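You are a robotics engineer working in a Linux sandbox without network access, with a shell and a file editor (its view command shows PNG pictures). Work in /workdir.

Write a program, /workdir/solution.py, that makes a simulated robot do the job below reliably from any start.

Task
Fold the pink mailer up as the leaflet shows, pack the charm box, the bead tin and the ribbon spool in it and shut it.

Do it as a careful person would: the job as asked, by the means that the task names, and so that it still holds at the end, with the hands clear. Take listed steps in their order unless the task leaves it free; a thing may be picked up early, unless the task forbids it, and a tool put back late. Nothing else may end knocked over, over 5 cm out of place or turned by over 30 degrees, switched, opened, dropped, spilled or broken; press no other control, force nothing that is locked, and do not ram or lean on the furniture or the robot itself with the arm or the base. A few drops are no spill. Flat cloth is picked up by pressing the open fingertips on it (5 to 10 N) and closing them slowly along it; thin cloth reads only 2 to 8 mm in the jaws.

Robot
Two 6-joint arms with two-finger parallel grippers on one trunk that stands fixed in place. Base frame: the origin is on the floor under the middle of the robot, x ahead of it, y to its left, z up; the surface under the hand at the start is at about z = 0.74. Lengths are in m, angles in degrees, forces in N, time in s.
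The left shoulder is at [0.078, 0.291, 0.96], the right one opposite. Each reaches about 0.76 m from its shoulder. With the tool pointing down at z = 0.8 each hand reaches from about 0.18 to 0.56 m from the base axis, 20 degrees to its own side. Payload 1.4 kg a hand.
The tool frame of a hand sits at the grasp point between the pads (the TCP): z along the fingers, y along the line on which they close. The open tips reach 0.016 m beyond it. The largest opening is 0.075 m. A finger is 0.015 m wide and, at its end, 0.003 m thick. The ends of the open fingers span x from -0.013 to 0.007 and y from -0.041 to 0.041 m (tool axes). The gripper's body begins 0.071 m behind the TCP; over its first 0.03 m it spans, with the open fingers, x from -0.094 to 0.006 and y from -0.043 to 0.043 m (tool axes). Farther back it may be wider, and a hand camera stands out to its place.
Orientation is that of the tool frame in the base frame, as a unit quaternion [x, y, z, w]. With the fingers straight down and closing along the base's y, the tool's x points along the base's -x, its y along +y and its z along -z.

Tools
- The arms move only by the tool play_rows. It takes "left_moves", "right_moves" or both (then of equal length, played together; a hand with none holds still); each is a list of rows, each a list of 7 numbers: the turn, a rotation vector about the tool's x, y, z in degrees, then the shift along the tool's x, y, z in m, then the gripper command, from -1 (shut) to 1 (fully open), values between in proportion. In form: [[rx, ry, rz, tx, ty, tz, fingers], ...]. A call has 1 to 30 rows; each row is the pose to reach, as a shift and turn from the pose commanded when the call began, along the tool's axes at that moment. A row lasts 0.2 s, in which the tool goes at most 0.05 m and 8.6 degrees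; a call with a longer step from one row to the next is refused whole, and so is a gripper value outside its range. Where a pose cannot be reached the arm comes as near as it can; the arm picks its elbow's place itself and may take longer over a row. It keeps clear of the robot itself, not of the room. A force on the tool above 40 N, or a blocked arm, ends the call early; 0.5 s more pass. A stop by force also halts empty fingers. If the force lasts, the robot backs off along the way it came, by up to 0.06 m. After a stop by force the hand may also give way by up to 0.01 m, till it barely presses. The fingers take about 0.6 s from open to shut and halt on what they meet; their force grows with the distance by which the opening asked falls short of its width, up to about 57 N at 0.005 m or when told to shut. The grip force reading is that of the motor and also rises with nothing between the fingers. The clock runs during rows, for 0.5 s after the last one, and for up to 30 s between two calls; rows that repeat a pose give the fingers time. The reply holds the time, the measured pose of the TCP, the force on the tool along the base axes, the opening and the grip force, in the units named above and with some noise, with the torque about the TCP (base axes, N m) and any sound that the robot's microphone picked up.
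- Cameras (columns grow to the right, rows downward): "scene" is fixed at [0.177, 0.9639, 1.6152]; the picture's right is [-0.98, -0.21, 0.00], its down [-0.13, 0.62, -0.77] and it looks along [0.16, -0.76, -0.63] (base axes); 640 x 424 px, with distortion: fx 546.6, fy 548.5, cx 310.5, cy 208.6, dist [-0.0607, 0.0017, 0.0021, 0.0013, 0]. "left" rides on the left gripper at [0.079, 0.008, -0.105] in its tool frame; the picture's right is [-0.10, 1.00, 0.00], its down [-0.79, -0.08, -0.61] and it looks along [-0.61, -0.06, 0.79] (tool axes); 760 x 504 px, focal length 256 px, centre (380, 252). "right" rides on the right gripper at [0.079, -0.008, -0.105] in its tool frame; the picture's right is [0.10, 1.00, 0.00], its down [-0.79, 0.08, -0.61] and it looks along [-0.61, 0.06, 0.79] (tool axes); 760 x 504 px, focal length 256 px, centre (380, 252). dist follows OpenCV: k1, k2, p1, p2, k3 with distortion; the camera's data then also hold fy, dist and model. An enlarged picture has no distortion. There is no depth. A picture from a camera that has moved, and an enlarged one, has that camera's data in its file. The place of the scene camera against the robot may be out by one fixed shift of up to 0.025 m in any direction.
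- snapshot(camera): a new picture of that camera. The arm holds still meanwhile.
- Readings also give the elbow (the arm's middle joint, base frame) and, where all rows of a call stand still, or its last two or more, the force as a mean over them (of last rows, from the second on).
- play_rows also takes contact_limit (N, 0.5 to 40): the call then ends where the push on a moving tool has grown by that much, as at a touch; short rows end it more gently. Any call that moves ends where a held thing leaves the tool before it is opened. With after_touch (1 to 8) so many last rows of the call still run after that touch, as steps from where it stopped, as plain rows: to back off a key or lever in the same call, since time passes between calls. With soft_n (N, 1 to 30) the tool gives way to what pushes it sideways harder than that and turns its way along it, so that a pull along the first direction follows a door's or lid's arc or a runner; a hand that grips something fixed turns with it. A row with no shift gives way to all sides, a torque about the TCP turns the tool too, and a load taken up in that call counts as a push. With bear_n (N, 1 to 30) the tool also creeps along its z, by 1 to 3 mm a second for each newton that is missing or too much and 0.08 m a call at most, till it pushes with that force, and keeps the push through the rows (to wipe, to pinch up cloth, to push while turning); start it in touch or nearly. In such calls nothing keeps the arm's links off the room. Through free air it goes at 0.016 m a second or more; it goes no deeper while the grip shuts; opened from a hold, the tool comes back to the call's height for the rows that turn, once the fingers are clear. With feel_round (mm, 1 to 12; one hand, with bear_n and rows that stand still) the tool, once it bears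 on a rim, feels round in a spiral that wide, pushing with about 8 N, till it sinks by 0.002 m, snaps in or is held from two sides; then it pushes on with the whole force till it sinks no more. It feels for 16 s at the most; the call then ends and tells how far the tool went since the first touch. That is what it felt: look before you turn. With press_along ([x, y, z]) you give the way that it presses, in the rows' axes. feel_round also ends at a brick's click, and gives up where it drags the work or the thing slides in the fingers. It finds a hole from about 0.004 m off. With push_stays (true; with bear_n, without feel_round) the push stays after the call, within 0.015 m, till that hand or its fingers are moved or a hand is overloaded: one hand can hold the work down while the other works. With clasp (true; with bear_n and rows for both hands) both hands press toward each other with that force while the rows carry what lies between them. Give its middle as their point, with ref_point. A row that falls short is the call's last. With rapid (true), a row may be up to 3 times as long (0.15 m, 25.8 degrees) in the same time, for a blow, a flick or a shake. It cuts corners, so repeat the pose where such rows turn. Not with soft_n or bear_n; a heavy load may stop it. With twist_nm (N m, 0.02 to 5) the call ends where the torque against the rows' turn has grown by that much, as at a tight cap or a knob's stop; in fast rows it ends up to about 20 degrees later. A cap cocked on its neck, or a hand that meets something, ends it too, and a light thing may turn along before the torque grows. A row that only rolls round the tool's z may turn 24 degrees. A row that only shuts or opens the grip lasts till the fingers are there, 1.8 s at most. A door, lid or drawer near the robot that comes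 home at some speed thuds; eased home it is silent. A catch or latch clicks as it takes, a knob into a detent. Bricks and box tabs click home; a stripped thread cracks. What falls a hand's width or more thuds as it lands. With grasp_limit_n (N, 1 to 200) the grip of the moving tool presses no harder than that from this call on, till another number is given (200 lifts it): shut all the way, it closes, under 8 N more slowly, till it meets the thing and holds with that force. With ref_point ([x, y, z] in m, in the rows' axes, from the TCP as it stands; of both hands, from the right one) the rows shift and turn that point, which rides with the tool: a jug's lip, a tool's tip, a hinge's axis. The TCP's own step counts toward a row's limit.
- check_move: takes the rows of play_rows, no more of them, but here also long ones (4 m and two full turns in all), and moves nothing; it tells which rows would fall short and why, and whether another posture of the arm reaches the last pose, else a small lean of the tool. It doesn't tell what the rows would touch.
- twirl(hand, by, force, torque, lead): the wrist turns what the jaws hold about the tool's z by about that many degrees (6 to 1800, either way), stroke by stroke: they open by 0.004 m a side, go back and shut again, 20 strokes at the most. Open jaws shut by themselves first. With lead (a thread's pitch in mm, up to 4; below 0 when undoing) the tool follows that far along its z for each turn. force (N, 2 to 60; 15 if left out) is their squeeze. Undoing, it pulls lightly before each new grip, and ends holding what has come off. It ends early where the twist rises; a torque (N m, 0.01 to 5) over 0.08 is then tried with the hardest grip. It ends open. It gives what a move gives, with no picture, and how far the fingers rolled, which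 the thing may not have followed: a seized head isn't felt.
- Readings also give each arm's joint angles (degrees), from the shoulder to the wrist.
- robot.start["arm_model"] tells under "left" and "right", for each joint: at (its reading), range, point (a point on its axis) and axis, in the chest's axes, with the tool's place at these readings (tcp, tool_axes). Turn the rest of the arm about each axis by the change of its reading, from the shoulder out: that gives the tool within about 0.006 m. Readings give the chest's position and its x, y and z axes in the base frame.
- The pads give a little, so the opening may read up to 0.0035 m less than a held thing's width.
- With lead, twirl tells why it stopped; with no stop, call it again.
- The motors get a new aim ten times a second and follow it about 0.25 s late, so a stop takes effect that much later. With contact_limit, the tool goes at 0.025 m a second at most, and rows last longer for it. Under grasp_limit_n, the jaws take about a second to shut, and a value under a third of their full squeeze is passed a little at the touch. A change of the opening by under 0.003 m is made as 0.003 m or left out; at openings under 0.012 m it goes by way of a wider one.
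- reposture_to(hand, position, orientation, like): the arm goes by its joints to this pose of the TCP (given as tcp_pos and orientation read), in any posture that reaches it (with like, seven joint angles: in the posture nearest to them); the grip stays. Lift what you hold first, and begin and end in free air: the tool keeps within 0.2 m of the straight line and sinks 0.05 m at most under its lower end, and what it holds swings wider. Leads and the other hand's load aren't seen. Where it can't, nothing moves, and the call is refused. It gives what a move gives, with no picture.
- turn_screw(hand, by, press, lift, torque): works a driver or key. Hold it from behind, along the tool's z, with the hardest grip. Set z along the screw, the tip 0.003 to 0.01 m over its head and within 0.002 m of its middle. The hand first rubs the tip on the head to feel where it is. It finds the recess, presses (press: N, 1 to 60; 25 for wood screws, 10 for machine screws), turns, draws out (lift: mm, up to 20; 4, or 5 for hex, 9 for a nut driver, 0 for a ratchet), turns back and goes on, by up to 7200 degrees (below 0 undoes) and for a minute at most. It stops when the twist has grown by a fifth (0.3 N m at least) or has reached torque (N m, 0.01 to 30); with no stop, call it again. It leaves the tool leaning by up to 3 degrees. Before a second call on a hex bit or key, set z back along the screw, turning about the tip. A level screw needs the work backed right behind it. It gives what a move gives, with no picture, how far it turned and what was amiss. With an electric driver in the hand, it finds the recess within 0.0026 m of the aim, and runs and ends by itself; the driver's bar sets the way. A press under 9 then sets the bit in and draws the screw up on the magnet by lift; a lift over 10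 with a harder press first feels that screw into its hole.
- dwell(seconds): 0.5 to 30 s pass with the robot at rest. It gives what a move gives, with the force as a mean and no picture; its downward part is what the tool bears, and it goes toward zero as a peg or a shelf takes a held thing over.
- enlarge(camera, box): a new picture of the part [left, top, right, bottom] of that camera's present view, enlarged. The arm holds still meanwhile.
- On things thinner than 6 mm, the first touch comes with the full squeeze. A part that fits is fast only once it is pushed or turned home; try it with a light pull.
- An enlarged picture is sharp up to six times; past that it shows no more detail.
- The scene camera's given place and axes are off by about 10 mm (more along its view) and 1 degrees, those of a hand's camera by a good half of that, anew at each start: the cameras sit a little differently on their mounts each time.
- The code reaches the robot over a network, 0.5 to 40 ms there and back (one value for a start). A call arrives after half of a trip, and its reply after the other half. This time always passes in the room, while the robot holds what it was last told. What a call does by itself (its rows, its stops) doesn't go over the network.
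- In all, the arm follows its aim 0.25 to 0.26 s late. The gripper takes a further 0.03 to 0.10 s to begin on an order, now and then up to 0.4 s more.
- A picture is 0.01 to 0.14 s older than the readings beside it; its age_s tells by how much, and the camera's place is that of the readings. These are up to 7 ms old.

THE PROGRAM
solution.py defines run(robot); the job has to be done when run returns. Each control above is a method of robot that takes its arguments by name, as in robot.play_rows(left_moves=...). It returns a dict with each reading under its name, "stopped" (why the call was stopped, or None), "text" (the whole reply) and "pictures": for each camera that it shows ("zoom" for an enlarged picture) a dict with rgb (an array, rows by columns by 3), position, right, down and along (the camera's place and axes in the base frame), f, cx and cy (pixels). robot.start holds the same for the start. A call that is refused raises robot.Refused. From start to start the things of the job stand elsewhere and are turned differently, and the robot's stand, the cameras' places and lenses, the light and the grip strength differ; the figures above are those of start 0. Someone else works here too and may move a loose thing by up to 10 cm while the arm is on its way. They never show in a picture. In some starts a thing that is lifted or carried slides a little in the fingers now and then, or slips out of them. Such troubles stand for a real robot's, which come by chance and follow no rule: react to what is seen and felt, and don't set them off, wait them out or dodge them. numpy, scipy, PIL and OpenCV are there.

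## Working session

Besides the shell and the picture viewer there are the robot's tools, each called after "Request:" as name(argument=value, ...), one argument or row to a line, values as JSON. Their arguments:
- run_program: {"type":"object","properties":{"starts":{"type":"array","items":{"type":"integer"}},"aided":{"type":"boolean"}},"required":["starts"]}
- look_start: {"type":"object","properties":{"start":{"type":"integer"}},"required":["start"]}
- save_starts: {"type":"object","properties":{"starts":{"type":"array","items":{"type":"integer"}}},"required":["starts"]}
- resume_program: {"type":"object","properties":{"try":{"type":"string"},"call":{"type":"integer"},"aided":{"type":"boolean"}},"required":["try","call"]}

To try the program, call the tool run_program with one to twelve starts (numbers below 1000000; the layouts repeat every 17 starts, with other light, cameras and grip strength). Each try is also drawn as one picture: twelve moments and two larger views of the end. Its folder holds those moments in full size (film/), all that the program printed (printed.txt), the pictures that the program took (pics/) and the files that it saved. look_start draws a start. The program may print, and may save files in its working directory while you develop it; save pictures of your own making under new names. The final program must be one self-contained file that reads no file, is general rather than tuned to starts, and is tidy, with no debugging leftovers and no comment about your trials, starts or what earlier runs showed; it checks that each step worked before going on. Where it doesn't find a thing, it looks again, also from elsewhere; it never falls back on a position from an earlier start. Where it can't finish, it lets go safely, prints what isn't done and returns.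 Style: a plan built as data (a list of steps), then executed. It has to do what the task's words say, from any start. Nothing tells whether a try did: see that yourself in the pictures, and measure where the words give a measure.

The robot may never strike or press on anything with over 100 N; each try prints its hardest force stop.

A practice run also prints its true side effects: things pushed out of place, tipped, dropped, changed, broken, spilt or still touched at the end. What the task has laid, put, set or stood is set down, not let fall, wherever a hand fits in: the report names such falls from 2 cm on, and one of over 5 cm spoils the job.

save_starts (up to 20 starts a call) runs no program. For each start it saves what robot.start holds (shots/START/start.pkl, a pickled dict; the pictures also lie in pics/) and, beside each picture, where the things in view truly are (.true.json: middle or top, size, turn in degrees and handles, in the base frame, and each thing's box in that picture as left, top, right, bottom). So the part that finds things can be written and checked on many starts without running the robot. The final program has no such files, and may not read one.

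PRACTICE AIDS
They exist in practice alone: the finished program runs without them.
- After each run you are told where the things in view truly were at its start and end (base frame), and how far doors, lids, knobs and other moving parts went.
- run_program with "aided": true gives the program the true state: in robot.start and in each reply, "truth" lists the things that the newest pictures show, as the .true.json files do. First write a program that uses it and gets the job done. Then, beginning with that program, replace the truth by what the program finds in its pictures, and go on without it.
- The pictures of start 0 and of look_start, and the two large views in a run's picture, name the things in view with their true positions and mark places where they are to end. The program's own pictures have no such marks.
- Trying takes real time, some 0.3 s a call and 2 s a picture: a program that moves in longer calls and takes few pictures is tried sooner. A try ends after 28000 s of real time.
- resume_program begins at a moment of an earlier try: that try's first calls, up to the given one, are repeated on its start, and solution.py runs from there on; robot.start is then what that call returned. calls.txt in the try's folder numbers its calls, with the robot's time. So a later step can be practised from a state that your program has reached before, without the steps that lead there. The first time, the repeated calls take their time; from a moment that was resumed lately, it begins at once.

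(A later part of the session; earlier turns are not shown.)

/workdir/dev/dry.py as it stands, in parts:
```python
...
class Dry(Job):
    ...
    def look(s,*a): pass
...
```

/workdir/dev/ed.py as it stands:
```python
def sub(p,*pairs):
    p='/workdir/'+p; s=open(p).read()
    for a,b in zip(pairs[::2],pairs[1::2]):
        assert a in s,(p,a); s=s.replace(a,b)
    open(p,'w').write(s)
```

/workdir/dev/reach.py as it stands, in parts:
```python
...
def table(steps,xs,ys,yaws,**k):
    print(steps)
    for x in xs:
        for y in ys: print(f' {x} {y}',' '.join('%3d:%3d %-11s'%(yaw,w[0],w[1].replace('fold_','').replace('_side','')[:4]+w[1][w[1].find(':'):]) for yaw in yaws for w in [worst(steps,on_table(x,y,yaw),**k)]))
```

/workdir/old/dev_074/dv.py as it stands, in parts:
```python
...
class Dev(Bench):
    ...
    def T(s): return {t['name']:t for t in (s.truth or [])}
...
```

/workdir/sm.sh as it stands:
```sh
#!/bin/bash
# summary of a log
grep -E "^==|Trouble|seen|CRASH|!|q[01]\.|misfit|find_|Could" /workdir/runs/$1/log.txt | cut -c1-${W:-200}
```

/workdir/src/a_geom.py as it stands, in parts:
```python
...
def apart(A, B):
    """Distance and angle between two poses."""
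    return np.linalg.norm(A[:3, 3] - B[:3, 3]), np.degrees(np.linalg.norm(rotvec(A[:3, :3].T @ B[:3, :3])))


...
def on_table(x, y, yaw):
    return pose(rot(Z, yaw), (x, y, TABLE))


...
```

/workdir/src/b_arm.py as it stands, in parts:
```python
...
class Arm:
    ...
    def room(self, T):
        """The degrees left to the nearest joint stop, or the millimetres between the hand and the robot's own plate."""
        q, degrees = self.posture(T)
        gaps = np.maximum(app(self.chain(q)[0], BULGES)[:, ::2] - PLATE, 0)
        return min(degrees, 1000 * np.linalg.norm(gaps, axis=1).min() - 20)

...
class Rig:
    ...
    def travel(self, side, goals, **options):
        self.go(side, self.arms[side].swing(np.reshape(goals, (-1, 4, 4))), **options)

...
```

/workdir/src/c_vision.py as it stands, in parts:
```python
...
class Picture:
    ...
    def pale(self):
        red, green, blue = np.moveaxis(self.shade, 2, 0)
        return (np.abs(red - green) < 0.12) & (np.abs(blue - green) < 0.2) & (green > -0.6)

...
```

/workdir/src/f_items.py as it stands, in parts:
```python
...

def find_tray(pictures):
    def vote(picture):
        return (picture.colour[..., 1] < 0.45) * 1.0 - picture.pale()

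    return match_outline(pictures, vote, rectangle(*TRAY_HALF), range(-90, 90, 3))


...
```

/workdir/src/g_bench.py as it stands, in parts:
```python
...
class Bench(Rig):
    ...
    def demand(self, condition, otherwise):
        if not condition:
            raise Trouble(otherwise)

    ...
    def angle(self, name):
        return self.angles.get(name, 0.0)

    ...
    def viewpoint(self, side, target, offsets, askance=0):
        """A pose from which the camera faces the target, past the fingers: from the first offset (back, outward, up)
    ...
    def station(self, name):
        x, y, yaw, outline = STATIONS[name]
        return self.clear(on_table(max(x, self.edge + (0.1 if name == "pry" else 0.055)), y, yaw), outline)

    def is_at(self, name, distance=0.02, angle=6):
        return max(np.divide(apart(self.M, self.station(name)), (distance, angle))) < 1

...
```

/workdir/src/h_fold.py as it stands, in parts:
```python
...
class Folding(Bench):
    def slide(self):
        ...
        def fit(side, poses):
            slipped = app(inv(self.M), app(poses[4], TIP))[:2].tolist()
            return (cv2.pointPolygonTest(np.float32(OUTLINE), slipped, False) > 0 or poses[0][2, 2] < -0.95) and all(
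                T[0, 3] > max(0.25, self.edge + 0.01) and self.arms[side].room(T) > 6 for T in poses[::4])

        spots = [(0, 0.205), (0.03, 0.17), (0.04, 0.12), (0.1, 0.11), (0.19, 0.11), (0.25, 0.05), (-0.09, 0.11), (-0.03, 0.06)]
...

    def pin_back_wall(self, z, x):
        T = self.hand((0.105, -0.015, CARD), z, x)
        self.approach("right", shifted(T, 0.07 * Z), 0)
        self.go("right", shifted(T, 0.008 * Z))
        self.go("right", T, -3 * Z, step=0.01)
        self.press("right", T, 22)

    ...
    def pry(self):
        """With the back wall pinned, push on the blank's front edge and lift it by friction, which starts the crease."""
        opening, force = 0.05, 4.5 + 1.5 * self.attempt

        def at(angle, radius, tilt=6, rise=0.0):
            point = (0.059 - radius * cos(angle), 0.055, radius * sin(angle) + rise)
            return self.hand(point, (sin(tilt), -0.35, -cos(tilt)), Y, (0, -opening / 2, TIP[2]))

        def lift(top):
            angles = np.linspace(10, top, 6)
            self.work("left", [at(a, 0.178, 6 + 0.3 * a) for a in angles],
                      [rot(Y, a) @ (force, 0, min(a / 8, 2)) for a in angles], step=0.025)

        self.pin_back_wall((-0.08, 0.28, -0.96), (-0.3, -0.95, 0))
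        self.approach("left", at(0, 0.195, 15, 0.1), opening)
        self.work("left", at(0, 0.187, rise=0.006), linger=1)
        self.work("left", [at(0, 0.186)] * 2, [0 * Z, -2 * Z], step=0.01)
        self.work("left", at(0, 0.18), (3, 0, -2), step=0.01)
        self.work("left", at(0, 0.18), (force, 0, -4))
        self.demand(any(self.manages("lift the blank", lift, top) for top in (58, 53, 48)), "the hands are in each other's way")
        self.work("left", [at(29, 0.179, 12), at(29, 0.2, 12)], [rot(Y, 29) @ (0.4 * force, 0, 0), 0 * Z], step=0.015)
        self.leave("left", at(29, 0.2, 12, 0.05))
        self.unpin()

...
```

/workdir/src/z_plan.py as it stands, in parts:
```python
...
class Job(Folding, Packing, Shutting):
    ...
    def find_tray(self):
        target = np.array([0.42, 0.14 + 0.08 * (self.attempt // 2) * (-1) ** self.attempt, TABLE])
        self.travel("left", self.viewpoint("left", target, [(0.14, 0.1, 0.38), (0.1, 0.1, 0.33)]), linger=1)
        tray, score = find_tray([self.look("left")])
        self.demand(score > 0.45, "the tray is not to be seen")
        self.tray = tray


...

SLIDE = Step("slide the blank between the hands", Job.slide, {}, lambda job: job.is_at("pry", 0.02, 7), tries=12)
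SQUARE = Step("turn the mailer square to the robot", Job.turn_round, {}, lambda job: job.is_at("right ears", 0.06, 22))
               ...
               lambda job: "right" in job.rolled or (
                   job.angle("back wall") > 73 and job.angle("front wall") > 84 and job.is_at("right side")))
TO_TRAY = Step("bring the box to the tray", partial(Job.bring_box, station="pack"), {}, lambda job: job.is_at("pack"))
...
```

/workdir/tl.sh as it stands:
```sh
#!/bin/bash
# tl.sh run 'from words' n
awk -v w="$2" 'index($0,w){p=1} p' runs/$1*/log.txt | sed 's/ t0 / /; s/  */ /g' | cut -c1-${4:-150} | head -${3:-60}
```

```bash
cd /workdir; python3 - <<'E'
import sys; sys.path.insert(0,'dev')
from ed import sub
sub('src/f_items.py','''        return (picture.colour[..., 1] < 0.45) * 1.0 - picture.pale()
''','''        red, green, blue = np.moveaxis(picture.shade, 2, 0)
        return ((green < -0.62) & (red > green + 0.07) & (red > blue + 0.08)) * 1.0 - picture.pale()
''','''def find_tray(pictures):
''','''def find_tray(pictures):
    """The tray is dark brown, on a pale table."""
''')
sub('src/z_plan.py','''        target = np.array([0.42, 0.14 + 0.08 * (self.attempt // 2) * (-1) ** self.attempt, TABLE])
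        self.travel("left", self.viewpoint("left", target, [(0.14, 0.1, 0.38), (0.1, 0.1, 0.33)]), linger=1)
        tray, score = find_tray([self.look("left")])
        self.demand(score > 0.45, "the tray is not to be seen")
        self.tray = tray
''','''        """Look to the left of the blank, then at what seems to be the tray, until it is seen where it was expected."""
        tray = on_table(0.42, 0.14 + 0.08 * (self.attempt // 2) * (-1) ** self.attempt, 0)
        for _ in range(3):
            self.travel("left", self.viewpoint("left", tray[:3, 3], product((0.14, 0.1, 0.2, 0.05), (0.1,), (0.38, 0.33))), linger=1)
            expected, (tray, score) = tray, find_tray([self.look("left")])
            self.demand(score > 0.4, "the tray is not to be seen")
            if score > 0.5 and apart(expected, tray)[0] < 0.03:
                self.tray = tray
                return
''','''lambda job: job.is_at("pry", 0.02, 7), tries=12)''','''Job.can_pry, tries=12)''',
'''job.angle("back wall") > 73 and job.angle("front wall") > 84 and job.is_at("right side")))''','''job.angle("back wall") > 68 and job.angle("front wall") > 79 and job.is_at("right side", 0.02, 4)))''')
sub('src/g_bench.py','(0.1 if name == "pry" else 0.055)','(0.12 if name == "pry" else 0.055)')
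sub('src/h_fold.py','''    def pin_back_wall(self, z, x):''','''    def can_pry(self):
        """Whether the blank lies within both hands' reach, with table for a finger in front of it."""
        return self.is_at("pry", 0.02, 7) and app(self.M, (-0.13, 0.055, 0))[0] > self.edge + 0.012

    def pin_back_wall(self, z, x):''','opening, force = 0.05, 4.5 + 1.5 * self.attempt','opening, force = 0.05, min(9 + self.attempt, 12)')
E
export OMP_NUM_THREADS=1; (CAL=1 python3 dev/dry.py > /tmp/dry1.txt 2>&1; cat /tmp/dry1.txt | cut -c1-200)
```

```text
slide:50 plater 0:-2 6:4
slide:51 plater 0:-3 5:2 10:3
tip_up:105 platel 0:-1 3:-2 9:1 16:-4
fold_ear:191 plater 0:7 2:2 3:5 6:7 8:7 10:2 11:5 14:7 16:7
hold_front:131 r-FW 0:8 8:8 16:8
hold_front:131 r-RFE 0:5 3:6 8:5 11:6 16:5
set_down:175 l-FW all -1..6
put_in:162 l-RIW all -1..7
set_down:174 l-RIW all 0..7
set_down:175 l-RIW all -1..6
set_down:177 l-FW 0:7 8:6 16:7
bring_lid:31 r-ROW 0:7 3:7 8:7 11:7 16:7
bring_lid:31 r-RWT 0:6 3:7 8:6 11:7 16:6
bring_lid:31 r-RIW 0:7 8:7 16:7
put_in:161 l-RIW 1:3 3:6 9:1 13:5
put_in:163 l-RIW 1:0 3:8 5:1 9:3 11:0 13:7
set_down:173 l-RIW 1:-1 2:3 3:5 5:1 9:3 10:3 11:0 13:4
set_down:175 l-LID all -1..7
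set_down:175 l-RLW 1:6 2:6 6:7 10:6 14:7
set_down:175 l-BW all -1..6
set_down:177 l-LID all -1..7
set_down:177 l-BW 2:7 6:3 9:6 10:7 14:3
see(slide the blank be rooml 4:-1
lift:81 rooml 4:2
see(pry the front of t rooml 4:-1
see(start the back cre rooml 4:-1
fold_back:144 r-TF 4:8
fold_ear:190 roomr 4:0
fold_ear:191 roomr 4:1
straighten:213 roomr 4:1
raise_side:268 roomr 4:1
put_in:162 l-LIW 4:5 12:1
put_in:163 l-LIW 4:5
set_down:173 l-LIW 4:3 12:8
set_down:174 l-LIW 4:5 12:7
set_down:175 l-LLW 4:3 12:6 15:5
set_down:175 l-LIW 4:3 12:6
set_down:177 l-LLW 4:8
set_down:177 l-LIW 4:5
put_in:161 rooml 4:-1
see(find the mailer rooml 5:1
slide:53 plater 5:6 10:6
fold_side:238 l-LLW 7:5 15:5
see(roll the right sid l-LLW 7:6
bear:149 l-LLW 9:1
set_down:177 l-RLW 9:4
take:136 l-LLW 9:7 11:1
take:137 l-LLW 9:7
pack:112 l-LLW 11:3
put_in:161 l-LIW 12:6
put_in:162 l-LOW 12:8
see(turn the mailer sq rooml 15:0
see(fold the right ear rooml 15:0
see(stand both walls u l-LLW 15:5
put_in:165 rooml 15:1
tip_up:106 platel 16:5
```

```bash
cd /workdir; for r in 28 33 35 36 39 41 43 46 48; do echo "--- $r"; grep -E "^==|Trouble|stopped|CRASH" runs/096_start$r/log.txt | grep -v "left the tool" | grep -E "#[2-9]|Trouble|stopped" | grep -v "== slide\|== pry" | cut -c1-170; done; ./tl.sh 096_start48 'tuck the flap in' 80 170 | tail -22
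```

```text
--- 28
== pack the charm box #2 call 774 t=734
--- 33
--- 35
--- 36
--- 39
== pack the charm box #2 call 695 t=670
== pack the bead tin #2 call 786 t=740
--- 41
--- 43
    ! 121 stopped in row 21 (left hand): the force on the tool passed its limit at 40 N (the readings are from after the stop); the commanded pose is now the measured one
Trouble as it went to slide the blank between the hands: stopped in row 21 (left hand): the force on the tool passed its limit at 40 N (the readings are from after the st
--- 46
--- 48
909 bend_flap:95 r[-18 28 156] e[-9 2 -8] f[-0.6 0.2 -8.1] w65.4 |0,-6,-0 
911 bend_flap:95 r[-15 28 143] e[-10 2 -6] f[0.7 0.4 -6.8] w65.4 |0,-6,-0 TF=71
913 bend_flap:95 r[-12 28 131] e[-9 2 -4] f[1.8 0.4 -4.8] w65.7 |0,-6,-0 TF=95
915 bend_flap:95 r[-10 29 124] e[-5 1 -3] f[2.7 0.6 -4] w65.7 |0,-6,-0 TF=104
917 bend_flap:95 r[-7 29 121] e[-4 1 -5] f[3.4 0.6 -3.7] w65.7 |0,-6,-0 LID=44 TF=111
919 bend_flap:98 r[-7 29 120] e[-4 1 -4] f[3.8 0.7 -4.4] w57.9 |1,-5,-0 TF=115
921 bend_flap:98 r[-10 28 113] e[-1 2 0] f[2.8 0.4 -2.8] w50.1 |1,-5,-0 TF=118
923 bend_flap:99 r[-9 28 108] e[0 2 3] f[-0.2 0 -2.2] w40.2 |1,-5,-0 TF=130
925 tuck:108 l[-65 151 99] e[2 1 1] f[-0 0.3 0.6] w0.0 |1,-4,0 
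927 tuck:112 r[-13 28 102] e[1 2 3] f[0.4 0.2 -2.4] w39.9 |1,-4,0 LID=49
929 tuck:112 r[-17 28 98] e[1 2 1] f[0.2 0.1 -2.4] w39.9 |1,-4,0 LID=53
931 tuck:112 r[-20 28 90] e[1 2 1] f[1 0.5 -2.9] w39.9 |1,-4,0 LID=58
933 tuck:112 r[-22 28 81] e[1 2 1] f[0.6 0.2 -3.3] w39.9 |1,-4,0 LID=64
935 tuck:112 r[-28 29 81] e[1 1 -2] f[1.8 0.9 -7.2] w44.7 |-0,-4,0 TF=122
937 tuck:112 r[-35 29 70] e[2 1 6] f[-0.2 -0 -7.6] w49.8 |0,-4,-0 FW=88 LID=78 TF=102
939 tuck:112 r[-35 28 68] e[-3 2 5] f[-1.1 0.3 -7.8] w55.5 |-1,-4,0 LID=81 TF=96
941 tuck:112 r[-34 29 66] e[-8 1 4] f[-2.3 0 -6] w61.2 |-2,-4,0 LID=86 TF=93
943 tuck:112 r[-34 30 64] e[-9 0 1] f[-1.7 0.3 -5.4] w61.2 |-2,-4,0 LID=90 TF=90
945 tuck:114 r[-35 30 64] e[-8 0 1] f[-1.7 0.3 -10.2] w61.2 |-2,-4,0 
947 tuck:115 r[-45 28 119] e[2 2 1] f[-0.4 -0.1 1.6] w61.5 |-8,-4,0 
 seen (0.465,-0.081,-8.2) LID=91 TF=96 q0.99 1s ERR -2.4,2.8,0.1 LIW=13 LWT=-13 TF=7
The mailer is folded, packed and shut.
```

```bash
cd /workdir; ./tl.sh 096_start43 'slide the blank between the hands #1' 22 220; ./sm.sh 096_start28 | awk '/pack the charm box #1/{p=1} /pack the bead/{p=0} p' | cut -c1-150;  ./sm.sh 096_start39 | awk '/pack the charm box #1/{p=1} /pack the ribbon/{p=0} p' | cut -c1-150
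```

```text
== slide the blank between the hands #1 call 112 t=87
114 slide:46 l[-2 205 84] e[2 0 -1] f[0.1 -0 -0] w0.0 r[-1 -203 82] e[1 -2 1] f[0.2 -0.1 1] w0.0 |1,-1,0 
117 slide:49 l[-2 207 12] e[2 -1 1] f[0.2 0.2 1.9] w0.0 r[-3 -203 14] e[3 -2 -1] f[0.3 -0.2 0.5] w0.0 |1,-1,0 
119 slide:50 l[-4 209 1] e[4 -4 1] f[0.5 -0.1 -3] w0.0 r[-2 -203 2] e[2 -2 1] f[0.3 -0.1 -3.4] w0.0 |1,-1,0 
 ! 121 stopped in row 21 (left hand): the force on the tool passed its limit at 40 N (the readings are from after the stop); the commanded pose is now the measured one
121 slide:51 l[194 167 1] e[0 0 0] f[0 0 0] w0.0 r[-23 -181 2] e[0 0 0] f[0 0 0] w0.0 |59,5,-21 
Trouble as it went to slide the blank between the hands: stopped in row 21 (left hand): the force on the tool passed its limit at 40 N (the readings are from after the stop); the commanded pose is now the measured one
123 stand_off:188 l[194 167 1] e[0 0 0] f[0.1 -0.1 -0.2] w0.0 |59,5,-21 
125 stand_off:188 l[178 181 101] e[1 0 7] f[-0.6 0.4 2.2] w0.0 |59,5,-21 
127 stand_off:188 r[-22 -180 2] e[0 0 0] f[0 -0.1 -0.4] w0.0 |59,5,-21 
129 stand_off:188 r[-21 -181 112] e[-1 1 0] f[-0.2 -0.1 -1.7] w0.0 |59,5,-21 
 seen (0.346,-0.184,-16.2) q0.98 0s ERR -1.7,-0.0,-0.3 
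 seen (0.346,-0.185,-16.2) q0.96 0s ERR -0.5,-0.9,-0.3 
== slide the blank between the hands #2 call 137 t=111
139 slide:46 l[2 206 83] e[-2 -1 0] f[0 -0.1 -0.4] w0.0 r[0 -203 83] e[0 -2 0] f[0 -0.3 -0.2] w0.0 |0,1,0 
142 slide:49 l[0 207 10] e[0 -2 3] f[-0.4 0 1.9] w0.0 r[1 -204 12] e[0 -1 1] f[0 -0.2 0.2] w0.0 |0,1,0 
144 slide:50 l[-4 209 2] e[4 -4 1] f[0.2 -0.3 -4.1] w0.0 r[1 -204 2] e[-1 -1 1] f[0 -0.2 -4.2] w0.0 |0,1,0 
146 slide:51 l[89 200 3] e[6 -4 0] f[3.8 -1.3 -7.2] w0.0 r[-8 -201 2] e[2 0 1] f[-1.5 0.6 -3.7] w0.0 |26,0,-9 
148 slide:53 l[97 197 81] e[-3 -1 2] f[0 -0.5 -0.4] w0.0 r[-5 -202 83] e[-1 0 0] f[-0.1 -0.2 -0.8] w0.0 |27,0,-9 
 seen (0.370,-0.192,-25.5) q0.98 0s ERR -1.7,-1.7,-0.5 
== pry the front of the blank up #1 call 152 t=126
154 pin_back_wall:58 r[107 -17 76] e[-2 2 -3] f[-0.1 0.3 -2.3] w0.0 l[-306 432 215] e[0 1 -1] f[-0.1 -0.1 -0.2] w0.0 |2,2,0 
== pack the charm box #1 call 726 t=696
   charm box q0.94 (0.371,0.175,-7.0)  true tilt 0 inbox [-7 221 4] err [-0 -0 0]
   bead tin q0.99 (0.458,0.158,-10.0)  true tilt 0 inbox [83 223 4] err [-1 -0 0]
   ribbon spool q0.96 (0.547,0.140,-10.0)  true tilt 0 inbox [172 224 4] err [-0 -0 0]
   charm box q0.84 (0.373,0.175,-8.0)  true tilt 0 inbox [-7 221 4] err [2 -1 0]
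  seen (0.329,-0.043,-12.5) LID=-21 q0.97 0s ERR -0.8,-2.2,-0.3 
   charm box q0.92 (0.318,-0.084,-101.5) [-2 -42] true tilt 0 inbox [-2 -42 3] err [-2 -2 0]
  seen (0.330,-0.042,-12.4) LID=-22 q0.96 0s ERR -0.7,-1.3,-0.1 
== pack the charm box #2 call 774 t=734
   charm box q0.92 (0.319,-0.084,-101.0) [-2 -43] true tilt 0 inbox [-2 -42 3] err [-1 -2 0]
   bead tin q0.57 NONE  true tilt 0 inbox [83 222 4]
   ribbon spool q0.11 NONE  true tilt 0 inbox [173 224 4]
   charm box q0.92 (0.319,-0.084,-101.0) [-2 -43] true tilt 0 inbox [-2 -42 3] err [-1 -2 0]
  seen (0.330,-0.043,-12.3) LID=-22 LLW=-5 q0.97 0s ERR -0.5,-1.1,-0.2 
== pack the charm box #1 call 645 t=625
   charm box q0.92 (0.596,0.134,14.6)  true tilt 0 inbox [208 288 4] err [-2 -3 0]
   bead tin q0.99 (0.509,0.118,2.6)  true tilt 0 inbox [125 254 4] err [-1 -3 0]
   ribbon spool q0.98 (0.421,0.103,2.6)  true tilt 0 inbox [41 219 4] err [0 -2 0]
   charm box q0.82 (0.599,0.136,14.6)  true tilt 0 inbox [208 288 4] err [0 -1 0]
  seen (0.332,-0.103,-12.4) LID=-20 q0.96 0s ERR -0.3,-3.3,-0.0 
   charm box q0.85 (0.321,-0.139,-102.4) [-3 -37] true tilt 0 inbox [-4 -38 3] err [0 -3 0]
  seen (0.331,-0.101,-12.6) LID=-21 q0.98 0s ERR -0.7,-1.3,-0.0 
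== pack the charm box #2 call 695 t=670
   charm box q0.86 (0.321,-0.139,77.5) [-2 -39] true tilt 0 inbox [-4 -38 3] err [0 -3 0]
   bead tin q0.57 NONE  true tilt 0 inbox [125 254 4]
   ribbon spool q0.06 NONE  true tilt 0 inbox [41 218 4]
   charm box q0.86 (0.321,-0.138,-102.5) [-2 -39] true tilt 0 inbox [-4 -38 3] err [0 -3 0]
  seen (0.332,-0.103,-12.6) LID=-20 q0.98 0s ERR -0.2,-3.3,-0.2 
   charm box q0.86 (0.318,-0.145,-100.6) [-5 -44] true tilt 0 inbox [-6 -44 3] err [0 -3 0]
  seen (0.331,-0.101,-12.5) LID=-21 q0.98 0s ERR -0.8,-1.3,0.0 
== pack the bead tin #1 call 740 t=701
   bead tin q0.99 (0.509,0.119,2.5)  true tilt 0 inbox [125 254 4] err [-0 -3 0]
   ribbon spool q0.99 (0.422,0.103,2.5)  true tilt 0 inbox [41 219 4] err [1 -2 0]
   bead tin q0.98 (0.508,0.119,-8.8)  true tilt 0 inbox [125 254 4] err [-2 -2 0]
  seen (0.333,-0.102,-12.4) LID=-20 q0.97 0s ERR 0.5,-2.7,-0.0 
   bead tin q0.96 (0.333,-0.094,-102.4) [-2 9] true tilt 0 inbox [-2 8 4] err [0 -2 -1]
   charm box q0.85 (0.319,-0.144,-100.4) [-5 -43] true tilt 0 inbox [-6 -44 3] err [1 -2 0]
  seen (0.331,-0.101,-12.6) LID=-21 q0.98 0s ERR -1.0,-1.7,0.0 
== pack the bead tin #2 call 786 t=740
   bead tin q0.96 (0.332,-0.094,2.5) [-1 7] true tilt 0 inbox [-2 8 4] err [-0 -2 -1]
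   ribbon spool q0.08 NONE  true tilt 0 inbox [42 219 4]
   bead tin q0.96 (0.332,-0.094,-102.6) [-1 7] true tilt 0 inbox [-2 8 4] err [-0 -2 -1]
  seen (0.332,-0.103,-12.1) LID=-20 q0.95 0s ERR 0.2,-3.4,0.3 
   bead tin q0.95 (0.331,-0.101,-102.1) [-1 1] true tilt 0 inbox [-1 -0 4] err [-0 -2 -1]
   charm box q0.84 (0.318,-0.147,-101.1) [-5 -46] true tilt 0 inbox [-5 -46 3] err [1 -4 0]
  seen (0.331,-0.101,-12.6) LID=-21 q0.98 0s ERR -1.2,-1.6,0.0 
```

```bash
cd /workdir; python3 - <<'E'
import sys; sys.path.insert(0,'dev')
from ed import sub
sub('src/h_fold.py','''            slipped = app(inv(self.M), app(poses[4], TIP))[:2].tolist()
            return (cv2.pointPolygonTest(np.float32(OUTLINE), slipped, False) > 0 or poses[0][2, 2] < -0.95) and all(
                T[0, 3] > max(0.25, self.edge + 0.01) and self.arms[side].room(T) > 6 for T in poses[::4])
''','''            """Whether the hand reaches all the way. A leaning finger must not slip off the blank: it would jam on the table."""
            slipped = app(inv(self.M), app(poses[4], TIP))[:2].tolist()
            safe = cv2.pointPolygonTest(np.float32(OUTLINE), slipped, False) > 0 or all(T[2, 2] < -0.95 for T in poses)
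            return safe and all(T[0, 3] > max(0.25, self.edge + 0.01) and self.arms[side].room(T) > 6 for T in poses[::4])
''')
E
export OMP_NUM_THREADS=1; (CAL=2 python3 dev/dry.py > /tmp/dry1.txt 2>&1; grep -E "TROUBLE|slide|room|hands" /tmp/dry1.txt | cut -c1-200); cp dev/full_stub.py solution.py; cat solution.py
```

```text
slide:52 plater 1:6 5:6 6:4 13:3 15:6
bear:149 rooml 1:-3
see(find the mailer rooml 4:0
lift:82 rooml 4:-2
fold_ear:191 roomr 4:-1 15:1
fold_ear:192 roomr 4:0
straighten:214 roomr 4:0
raise_side:269 roomr 4:1
put_in:161 rooml 4:-7
put_in:162 rooml 4:1
slide:51 plater 6:0 13:2
slide:54 plater 15:6
import sys; sys.path.insert(0,'/workdir/dev')
from dv import *
run=dev()
```

Request:
run_program(
  starts=[34,38,49,54,57,59,61,64,52,55,56,66],
  aided=true,
)

```text
start 34: the program ran to its end; ended at 878 s after 935 calls; force stops 0; side effects: none; picture: runs/099_start34/film.png
truly, at the start (base frame, m): pink mailer middle [0.296, -0.157, 0.741], turned -98.0 degrees; charm box middle [0.282, 0.217, 0.752], turned -81.0 degrees; pink mailer inside top [0.3, -0.157, 0.743], turned -98.0 degrees; bead tin middle [0.372, 0.225, 0.752], turned -95.0 degrees; ribbon spool middle [0.461, 0.233, 0.752], turned -70.0 degrees; order tray middle [0.372, 0.225, 0.744], turned -85.0 degrees; pink mailer left outer wall middle [0.313, -0.033, 0.741], turned to -0.0 degrees (shut 90.0, open 0.0); pink mailer back wall middle [0.386, -0.169, 0.741], turned to -0.0 degrees (shut 90.0, open 0.0); pink mailer left back ear middle [0.4, -0.053, 0.741], turned to 0.0 degrees (shut 90.0, open 0.0); pink mailer front wall middle [0.207, -0.145, 0.741], turned to 0.0 degrees (shut 90.0, open 0.0); pink mailer left wall top middle [0.317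, 0.002, 0.741], turned to 0.0 degrees (shut 90.0, open 0.0); pink mailer left front ear middle [0.223, -0.03, 0.741], turned to -0.0 degrees (shut 90.0, open 0.0); pink mailer left inner wall middle [0.322, 0.036, 0.741], turned to 0.0 degrees (shut 90.0, open 0.0); pink mailer right outer wall middle [0.28, -0.28, 0.741], turned to -0.0 degrees (shut 90.0, open 0.0); pink mailer lid middle [0.474, -0.18, 0.741], turned to -0.0 degrees (shut 90.0, open 0.0); pink mailer left lid wing middle [0.488, -0.076, 0.741], turned to 0.0 degrees (shut 90.0, open 0.0)
truly, at the end (base frame, m): pink mailer middle [0.483, -0.089, 0.741], turned -100.0 degrees; ribbon spool middle [0.474, -0.134, 0.751], turned -160.0 degrees; pink mailer right wall top middle [0.468, -0.178, 0.805], turned to 81.1 degrees (shut 90.0, open 0.0); pink mailer left wall top middle [0.498, 0.0, 0.804], turned to 93.8 degrees (shut 90.0, open 0.0); pink mailer right lid wing middle [0.469, -0.17, 0.779], turned to 89.0 degrees (shut 90.0, open 0.0); pink mailer right outer wall middle [0.467, -0.181, 0.773], turned to 89.6 degrees (shut 90.0, open 0.0); pink mailer left lid wing middle [0.497, -0.008, 0.779], turned to 89.0 degrees (shut 90.0, open 0.0); pink mailer right inner wall middle [0.468, -0.174, 0.775], turned to 98.2 degrees (shut 90.0, open 0.0); pink mailer left outer wall middle [0.498, 0.003, 0.773], turned to 89.6 degrees (shut 90.0, open 0.0); pink mailer left inner wall middle [0.497, -0.004, 0.773], turned to 85.5 degrees (shut 90.0, open 0.0); pink mailer lid middle [0.483, -0.089, 0.802], turned to 91.1 degrees (shut 90.0, open 0.0); pink mailer front wall middle [0.424, -0.079, 0.773], turned to 89.2 degrees (shut 90.0, open 0.0); pink mailer tuck flap middle [0.427, -0.079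, 0.772], turned to 88.5 degrees (shut 90.0, open 0.0); pink mailer back wall middle [0.54, -0.099, 0.773], turned to 91.2 degrees (shut 90.0, open 0.0); order tray middle [0.372, 0.225, 0.744], turned -85.0 degrees; heart block middle [0.46, -0.535, 0.756], turned -82.0 degrees
truly, parts that move: pink mailer left outer wall turns from 90 (shut) to 0 (open) degrees: -0 at the start, -0 to 90.7 on the way, 89.6 at the end; pink mailer back wall turns from 90 (shut) to 0 (open) degrees: -0 at the start, -0 to 145.7 on the way, 91.2 at the end; pink mailer left back ear turns from 90 (shut) to 0 (open) degrees: 0 at the start, -21.8 to 168.7 on the way, 89.5 at the end; pink mailer front wall turns from 90 (shut) to 0 (open) degrees: 0 at the start, -0.8 to 146.6 on the way, 89.2 at the end; pink mailer left wall top turns from 90 (shut) to 0 (open) degrees: 0 at the start, 0 to 99.1 on the way, 93.8 at the end; pink mailer left front ear turns from 90 (shut) to 0 (open) degrees: -0 at the start, -23.8 to 170.7 on the way, 89.5 at the end; pink mailer left inner wall turns from 90 (shut) to 0 (open) degrees: 0 at the start, 0 to 109.6 on the way, 85.5 at the end; pink mailer right outer wall turns from 90 (shut) to 0 (open) degrees: -0 at the start, -0 to 90.7 on the way, 89.6 at the end
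The mailer is folded, packed and shut.

start 38: the program ran to its end; ended at 886 s after 925 calls; force stops 0; side effects: none; picture: runs/099_start38/film.png
truly, at the start (base frame, m): pink mailer middle [0.441, -0.286, 0.741], turned -119.0 degrees; charm box middle [0.458, 0.046, 0.752], turned -83.0 degrees; pink mailer inside top [0.444, -0.288, 0.743], turned -119.0 degrees; bead tin middle [0.548, 0.051, 0.752], turned -97.0 degrees; ribbon spool middle [0.638, 0.056, 0.752], turned -72.0 degrees; pink mailer front wall middle [0.362, -0.242, 0.741], turned to 0.0 degrees (shut 90.0, open 0.0); pink mailer right front ear middle [0.307, -0.345, 0.741], turned to -0.0 degrees (shut 90.0, open 0.0); pink mailer left front ear middle [0.419, -0.141, 0.741], turned to -0.0 degrees (shut 90.0, open 0.0); pink mailer right outer wall middle [0.381, -0.395, 0.741], turned to -0.0 degrees (shut 90.0, open 0.0); pink mailer left outer wall middle [0.501, -0.176, 0.741], turned to -0.0 degrees (shut 90.0, open 0.0); pink mailer right wall top middle [0.364, -0.426, 0.741], turned to 0.0 degrees (shut 90.0, open 0.0); pink mailer back wall middle [0.52, -0.329, 0.741], turned to -0.0 degrees (shut 90.0, open 0.0); pink mailer left wall top middle [0.518, -0.146, 0.741], turned to 0.0 degrees (shut 90.0, open 0.0); pink mailer right inner wall middle [0.348, -0.456, 0.741], turned to 0.0 degrees (shut 90.0, open 0.0); pink mailer right back ear middle [0.463, -0.431, 0.741], turned to 0.0 degrees (shut 90.0, open 0.0); pink mailer left back ear middle [0.575, -0.227, 0.741], turned to 0.0 degrees (shut 90.0, open 0.0)
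truly, at the end (base frame, m): pink mailer middle [0.47, -0.129, 0.742], turned -105.0 degrees; pink mailer right wall top middle [0.446, -0.216, 0.805], turned to 82.8 degrees (shut 90.0, open 0.0); pink mailer left wall top middle [0.494, -0.042, 0.804], turned to 94.8 degrees (shut 90.0, open 0.0); pink mailer right lid wing middle [0.449, -0.209, 0.779], turned to 89.0 degrees (shut 90.0, open 0.0); pink mailer right outer wall middle [0.446, -0.22, 0.773], turned to 89.6 degrees (shut 90.0, open 0.0); pink mailer right inner wall middle [0.447, -0.213, 0.774], turned to 96.5 degrees (shut 90.0, open 0.0); pink mailer left lid wing middle [0.492, -0.05, 0.779], turned to 88.8 degrees (shut 90.0, open 0.0); pink mailer left outer wall middle [0.494, -0.039, 0.773], turned to 89.6 degrees (shut 90.0, open 0.0); pink mailer left inner wall middle [0.493, -0.046, 0.773], turned to 84.7 degrees (shut 90.0, open 0.0); pink mailer lid middle [0.47, -0.129, 0.802], turned to 91.1 degrees (shut 90.0, open 0.0); order tray middle [0.549, 0.052, 0.744], turned -87.0 degrees; pink mailer front wall middle [0.413, -0.114, 0.773], turned to 89.2 degrees (shut 90.0, open 0.0); pink mailer back wall middle [0.526, -0.145, 0.773], turned to 91.2 degrees (shut 90.0, open 0.0); pink mailer tuck flap middle [0.416, -0.115, 0.772], turned to 88.5 degrees (shut 90.0, open 0.0)
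truly, parts that move: pink mailer front wall turns from 90 (shut) to 0 (open) degrees: 0 at the start, -1.1 to 145.5 on the way, 89.2 at the end; pink mailer right front ear turns from 90 (shut) to 0 (open) degrees: -0 at the start, -20.9 to 172 on the way, 89.5 at the end; pink mailer left front ear turns from 90 (shut) to 0 (open) degrees: -0 at the start, -20.9 to 170.9 on the way, 89.5 at the end; pink mailer right outer wall turns from 90 (shut) to 0 (open) degrees: -0 at the start, -0.1 to 90.8 on the way, 89.6 at the end; pink mailer left outer wall turns from 90 (shut) to 0 (open) degrees: -0 at the start, -0 to 90.7 on the way, 89.6 at the end; pink mailer right wall top turns from 90 (shut) to 0 (open) degrees: 0 at the start, -0.1 to 98.9 on the way, 82.8 at the end; pink mailer back wall turns from 90 (shut) to 0 (open) degrees: -0 at the start, -0 to 145.5 on the way, 91.2 at the end; pink mailer left wall top turns from 90 (shut) to 0 (open) degrees: 0 at the start, 0 to 99.1 on the way, 94.8 at the end
The mailer is folded, packed and shut.

start 49: the program ran to its end; ended at 869 s after 920 calls; force stops 0; side effects: none; picture: runs/099_start49/film.png
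truly, at the start (base frame, m): pink mailer middle [0.35, -0.231, 0.741], turned -85.0 degrees; charm box middle [0.353, 0.071, 0.752], turned -70.0 degrees; pink mailer inside top [0.354, -0.231, 0.743], turned -85.0 degrees; bead tin middle [0.44, 0.096, 0.752], turned -84.0 degrees; ribbon spool middle [0.526, 0.121, 0.752], turned -59.0 degrees; pink mailer front wall middle [0.26, -0.24, 0.741], turned to 0.0 degrees (shut 90.0, open 0.0); pink mailer left front ear middle [0.251, -0.124, 0.741], turned to -0.0 degrees (shut 90.0, open 0.0); pink mailer left outer wall middle [0.339, -0.107, 0.741], turned to -0.0 degrees (shut 90.0, open 0.0); pink mailer left wall top middle [0.335, -0.072, 0.741], turned to 0.0 degrees (shut 90.0, open 0.0); pink mailer left inner wall middle [0.332, -0.038, 0.741], turned to 0.0 degrees (shut 90.0, open 0.0); pink mailer back wall middle [0.44, -0.223, 0.741], turned to -0.0 degrees (shut 90.0, open 0.0); pink mailer left back ear middle [0.428, -0.108, 0.741], turned to 0.0 degrees (shut 90.0, open 0.0); pink mailer right front ear middle [0.272, -0.355, 0.741], turned to -0.0 degrees (shut 90.0, open 0.0); pink mailer right outer wall middle [0.361, -0.356, 0.741], turned to -0.0 degrees (shut 90.0, open 0.0); pink mailer right wall top middle [0.365, -0.391, 0.741], turned to 0.0 degrees (shut 90.0, open 0.0); pink mailer right back ear middle [0.449, -0.339, 0.741], turned to 0.0 degrees (shut 90.0, open 0.0)
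truly, at the end (base frame, m): pink mailer middle [0.479, -0.092, 0.741], turned -103.0 degrees; pink mailer left wall top middle [0.499, -0.004, 0.804], turned to 94.0 degrees (shut 90.0, open 0.0); pink mailer right wall top middle [0.459, -0.179, 0.805], turned to 80.9 degrees (shut 90.0, open 0.0); pink mailer left lid wing middle [0.498, -0.011, 0.779], turned to 89.0 degrees (shut 90.0, open 0.0); pink mailer left outer wall middle [0.5, 0.0, 0.773], turned to 89.6 degrees (shut 90.0, open 0.0); pink mailer left inner wall middle [0.498, -0.007, 0.773], turned to 85.4 degrees (shut 90.0, open 0.0); pink mailer right lid wing middle [0.461, -0.172, 0.779], turned to 89.0 degrees (shut 90.0, open 0.0); pink mailer right outer wall middle [0.458, -0.183, 0.773], turned to 89.6 degrees (shut 90.0, open 0.0); pink mailer right inner wall middle [0.459, -0.176, 0.775], turned to 98.3 degrees (shut 90.0, open 0.0); pink mailer lid middle [0.479, -0.092, 0.802], turned to 91.1 degrees (shut 90.0, open 0.0); order tray middle [0.434, 0.096, 0.744], turned -75.0 degrees; pink mailer front wall middle [0.421, -0.078, 0.773], turned to 89.2 degrees (shut 90.0, open 0.0); pink mailer tuck flap middle [0.424, -0.079, 0.772], turned to 88.5 degrees (shut 90.0, open 0.0); pink mailer back wall middle [0.536, -0.105, 0.773], turned to 91.2 degrees (shut 90.0, open 0.0); mailer leaflet middle [0.827, -0.121, 0.873], turned -87.0 degrees
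truly, parts that move: pink mailer front wall turns from 90 (shut) to 0 (open) degrees: 0 at the start, -0.7 to 146.4 on the way, 89.2 at the end; pink mailer left front ear turns from 90 (shut) to 0 (open) degrees: -0 at the start, -23.3 to 170.8 on the way, 89.5 at the end; pink mailer left outer wall turns from 90 (shut) to 0 (open) degrees: -0 at the start, -0 to 90.7 on the way, 89.6 at the end; pink mailer left wall top turns from 90 (shut) to 0 (open) degrees: 0 at the start, 0 to 98.9 on the way, 94 at the end; pink mailer left inner wall turns from 90 (shut) to 0 (open) degrees: 0 at the start, 0 to 106.3 on the way, 85.4 at the end; pink mailer back wall turns from 90 (shut) to 0 (open) degrees: -0 at the start, -0 to 143.4 on the way, 91.2 at the end; pink mailer left back ear turns from 90 (shut) to 0 (open) degrees: 0 at the start, -15.8 to 172 on the way, 89.5 at the end; pink mailer right front ear turns from 90 (shut) to 0 (open) degrees: -0 at the start, -23.3 to 172 on the way, 89.5 at the end
The mailer is folded, packed and shut.

start 54: the program ran to its end; ended at 843 s after 908 calls; force stops 0; side effects: none; picture: runs/099_start54/film.png
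truly, at the start (base frame, m): pink mailer middle [0.344, -0.135, 0.741], turned -83.0 degrees; charm box middle [0.335, 0.172, 0.752], turned -99.0 degrees; pink mailer inside top [0.348, -0.134, 0.743], turned -83.0 degrees; bead tin middle [0.422, 0.152, 0.752], turned -113.0 degrees; ribbon spool middle [0.51, 0.132, 0.752], turned -88.0 degrees; pink mailer left inner wall middle [0.321, 0.058, 0.741], turned to 0.0 degrees (shut 90.0, open 0.0); pink mailer front wall middle [0.255, -0.146, 0.741], turned to 0.0 degrees (shut 90.0, open 0.0); order tray middle [0.422, 0.152, 0.744], turned -103.0 degrees; pink mailer left wall top middle [0.325, 0.024, 0.741], turned to 0.0 degrees (shut 90.0, open 0.0); pink mailer right front ear middle [0.27, -0.261, 0.741], turned to -0.0 degrees (shut 90.0, open 0.0); pink mailer right outer wall middle [0.36, -0.259, 0.741], turned to -0.0 degrees (shut 90.0, open 0.0); pink mailer left front ear middle [0.242, -0.03, 0.741], turned to -0.0 degrees (shut 90.0, open 0.0); pink mailer back wall middle [0.434, -0.123, 0.741], turned to -0.0 degrees (shut 90.0, open 0.0); pink mailer left outer wall middle [0.329, -0.01, 0.741], turned to -0.0 degrees (shut 90.0, open 0.0); pink mailer right wall top middle [0.364, -0.293, 0.741], turned to 0.0 degrees (shut 90.0, open 0.0); pink mailer right back ear middle [0.447, -0.239, 0.741], turned to 0.0 degrees (shut 90.0, open 0.0)
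truly, at the end (base frame, m): pink mailer middle [0.471, -0.085, 0.741], turned -105.0 degrees; pink mailer right wall top middle [0.447, -0.172, 0.805], turned to 81.2 degrees (shut 90.0, open 0.0); pink mailer left wall top middle [0.495, 0.002, 0.804], turned to 93.9 degrees (shut 90.0, open 0.0); pink mailer right lid wing middle [0.449, -0.164, 0.779], turned to 89.0 degrees (shut 90.0, open 0.0); pink mailer right outer wall middle [0.446, -0.175, 0.773], turned to 89.6 degrees (shut 90.0, open 0.0); pink mailer right inner wall middle [0.448, -0.168, 0.775], turned to 98.1 degrees (shut 90.0, open 0.0); pink mailer left lid wing middle [0.493, -0.006, 0.779], turned to 89.0 degrees (shut 90.0, open 0.0); pink mailer left outer wall middle [0.496, 0.005, 0.773], turned to 89.6 degrees (shut 90.0, open 0.0); pink mailer left inner wall middle [0.494, -0.002, 0.773], turned to 85.4 degrees (shut 90.0, open 0.0); pink mailer lid middle [0.471, -0.085, 0.802], turned to 91.1 degrees (shut 90.0, open 0.0); order tray middle [0.422, 0.152, 0.744], turned -103.0 degrees; pink mailer back wall middle [0.527, -0.1, 0.773], turned to 91.2 degrees (shut 90.0, open 0.0); pink mailer front wall middle [0.414, -0.069, 0.773], turned to 89.2 degrees (shut 90.0, open 0.0); pink mailer tuck flap middle [0.416, -0.07, 0.772], turned to 88.5 degrees (shut 90.0, open 0.0); mailer leaflet middle [0.848, -0.206, 0.873], turned -93.0 degrees; heart block middle [0.51, -0.585, 0.756], turned -82.0 degrees
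truly, parts that move: pink mailer left inner wall turns from 90 (shut) to 0 (open) degrees: 0 at the start, 0 to 106.2 on the way, 85.4 at the end; pink mailer front wall turns from 90 (shut) to 0 (open) degrees: 0 at the start, -0.9 to 146.9 on the way, 89.2 at the end; pink mailer left wall top turns from 90 (shut) to 0 (open) degrees: 0 at the start, -0.1 to 99 on the way, 93.9 at the end; pink mailer right front ear turns from 90 (shut) to 0 (open) degrees: -0 at the start, -24.8 to 172 on the way, 89.5 at the end; pink mailer right outer wall turns from 90 (shut) to 0 (open) degrees: -0 at the start, -0 to 90.8 on the way, 89.6 at the end; pink mailer left front ear turns from 90 (shut) to 0 (open) degrees: -0 at the start, -24.8 to 171.3 on the way, 89.5 at the end; pink mailer back wall turns from 90 (shut) to 0 (open) degrees: -0 at the start, -0 to 143.8 on the way, 91.2 at the end; pink mailer left outer wall turns from 90 (shut) to 0 (open) degrees: -0 at the start, -0 to 90.7 on the way, 89.6 at the end
The mailer is folded, packed and shut.

start 57: the program ran to its end; ended at 877 s after 923 calls; force stops 0; side effects: none; picture: runs/099_start57/film.png
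truly, at the start (base frame, m): pink mailer middle [0.297, -0.156, 0.741], turned -97.0 degrees; charm box middle [0.25, 0.22, 0.752], turned -92.0 degrees; pink mailer inside top [0.301, -0.157, 0.743], turned -97.0 degrees; bead tin middle [0.34, 0.211, 0.752], turned -106.0 degrees; ribbon spool middle [0.43, 0.202, 0.752], turned -81.0 degrees; pink mailer back wall middle [0.387, -0.167, 0.741], turned to -0.0 degrees (shut 90.0, open 0.0); pink mailer left outer wall middle [0.312, -0.032, 0.741], turned to -0.0 degrees (shut 90.0, open 0.0); pink mailer front wall middle [0.207, -0.145, 0.741], turned to 0.0 degrees (shut 90.0, open 0.0); order tray middle [0.34, 0.211, 0.744], turned -96.0 degrees; pink mailer left back ear middle [0.4, -0.052, 0.741], turned to 0.0 degrees (shut 90.0, open 0.0); pink mailer left front ear middle [0.222, -0.03, 0.741], turned to -0.0 degrees (shut 90.0, open 0.0); pink mailer left wall top middle [0.316, 0.002, 0.741], turned to 0.0 degrees (shut 90.0, open 0.0); pink mailer right outer wall middle [0.282, -0.28, 0.741], turned to -0.0 degrees (shut 90.0, open 0.0); pink mailer right back ear middle [0.371, -0.283, 0.741], turned to 0.0 degrees (shut 90.0, open 0.0); pink mailer left inner wall middle [0.32, 0.036, 0.741], turned to 0.0 degrees (shut 90.0, open 0.0); pink mailer right front ear middle [0.194, -0.261, 0.741], turned to -0.0 degrees (shut 90.0, open 0.0)
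truly, at the end (base frame, m): pink mailer middle [0.465, -0.092, 0.741], turned -106.0 degrees; pink mailer left wall top middle [0.489, -0.005, 0.804], turned to 93.9 degrees (shut 90.0, open 0.0); pink mailer right wall top middle [0.441, -0.179, 0.805], turned to 81.6 degrees (shut 90.0, open 0.0); pink mailer left lid wing middle [0.488, -0.013, 0.779], turned to 89.0 degrees (shut 90.0, open 0.0); pink mailer left outer wall middle [0.49, -0.002, 0.773], turned to 89.6 degrees (shut 90.0, open 0.0); pink mailer left inner wall middle [0.488, -0.009, 0.773], turned to 85.4 degrees (shut 90.0, open 0.0); pink mailer right lid wing middle [0.443, -0.171, 0.779], turned to 89.0 degrees (shut 90.0, open 0.0); pink mailer right outer wall middle [0.44, -0.182, 0.773], turned to 89.6 degrees (shut 90.0, open 0.0); pink mailer lid middle [0.465, -0.092, 0.802], turned to 91.1 degrees (shut 90.0, open 0.0); pink mailer right inner wall middle [0.442, -0.175, 0.774], turned to 97.7 degrees (shut 90.0, open 0.0); pink mailer front wall middle [0.408, -0.076, 0.773], turned to 89.2 degrees (shut 90.0, open 0.0); pink mailer tuck flap middle [0.41, -0.077, 0.772], turned to 88.5 degrees (shut 90.0, open 0.0); pink mailer back wall middle [0.521, -0.108, 0.773], turned to 91.2 degrees (shut 90.0, open 0.0); order tray middle [0.34, 0.211, 0.744], turned -96.0 degrees; heart block middle [0.46, -0.535, 0.756], turned -82.0 degrees; letter v block middle [0.525, -0.535, 0.756], turned -89.0 degrees
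truly, parts that move: pink mailer back wall turns from 90 (shut) to 0 (open) degrees: -0 at the start, -0 to 146.6 on the way, 91.2 at the end; pink mailer left outer wall turns from 90 (shut) to 0 (open) degrees: -0 at the start, -0 to 90.7 on the way, 89.6 at the end; pink mailer front wall turns from 90 (shut) to 0 (open) degrees: 0 at the start, -0.5 to 146.6 on the way, 89.2 at the end; pink mailer left back ear turns from 90 (shut) to 0 (open) degrees: 0 at the start, -24.3 to 170.7 on the way, 89.5 at the end; pink mailer left front ear turns from 90 (shut) to 0 (open) degrees: -0 at the start, -24 to 170.8 on the way, 89.5 at the end; pink mailer left wall top turns from 90 (shut) to 0 (open) degrees: 0 at the start, 0 to 99 on the way, 93.9 at the end; pink mailer right outer wall turns from 90 (shut) to 0 (open) degrees: -0 at the start, -0 to 90.7 on the way, 89.6 at the end; pink mailer right back ear turns from 90 (shut) to 0 (open) degrees: 0 at the start, -24.3 to 171.3 on the way, 89.5 at the end
The mailer is folded, packed and shut.

start 59: the program ran to its end; ended at 851 s after 909 calls; force stops 0; side effects: none; picture: runs/099_start59/film.png
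truly, at the start (base frame, m): pink mailer middle [0.428, -0.105, 0.741], turned -65.0 degrees; charm box middle [0.355, 0.253, 0.752], turned -90.0 degrees; pink mailer inside top [0.432, -0.103, 0.743], turned -65.0 degrees; bead tin middle [0.445, 0.246, 0.752], turned -104.0 degrees; ribbon spool middle [0.535, 0.24, 0.752], turned -79.0 degrees; pink mailer left front ear middle [0.298, -0.038, 0.741], turned to -0.0 degrees (shut 90.0, open 0.0); pink mailer front wall middle [0.347, -0.144, 0.741], turned to 0.0 degrees (shut 90.0, open 0.0); pink mailer left outer wall middle [0.375, 0.008, 0.741], turned to -0.0 degrees (shut 90.0, open 0.0); pink mailer left wall top middle [0.36, 0.039, 0.741], turned to 0.0 degrees (shut 90.0, open 0.0); pink mailer left inner wall middle [0.346, 0.07, 0.741], turned to 0.0 degrees (shut 90.0, open 0.0); pink mailer left back ear middle [0.46, 0.038, 0.741], turned to 0.0 degrees (shut 90.0, open 0.0); order tray middle [0.445, 0.246, 0.744], turned -94.0 degrees; pink mailer right front ear middle [0.397, -0.248, 0.741], turned to -0.0 degrees (shut 90.0, open 0.0); pink mailer back wall middle [0.511, -0.066, 0.741], turned to -0.0 degrees (shut 90.0, open 0.0); pink mailer right outer wall middle [0.482, -0.218, 0.741], turned to -0.0 degrees (shut 90.0, open 0.0); pink mailer left lid wing middle [0.546, 0.067, 0.741], turned to 0.0 degrees (shut 90.0, open 0.0)
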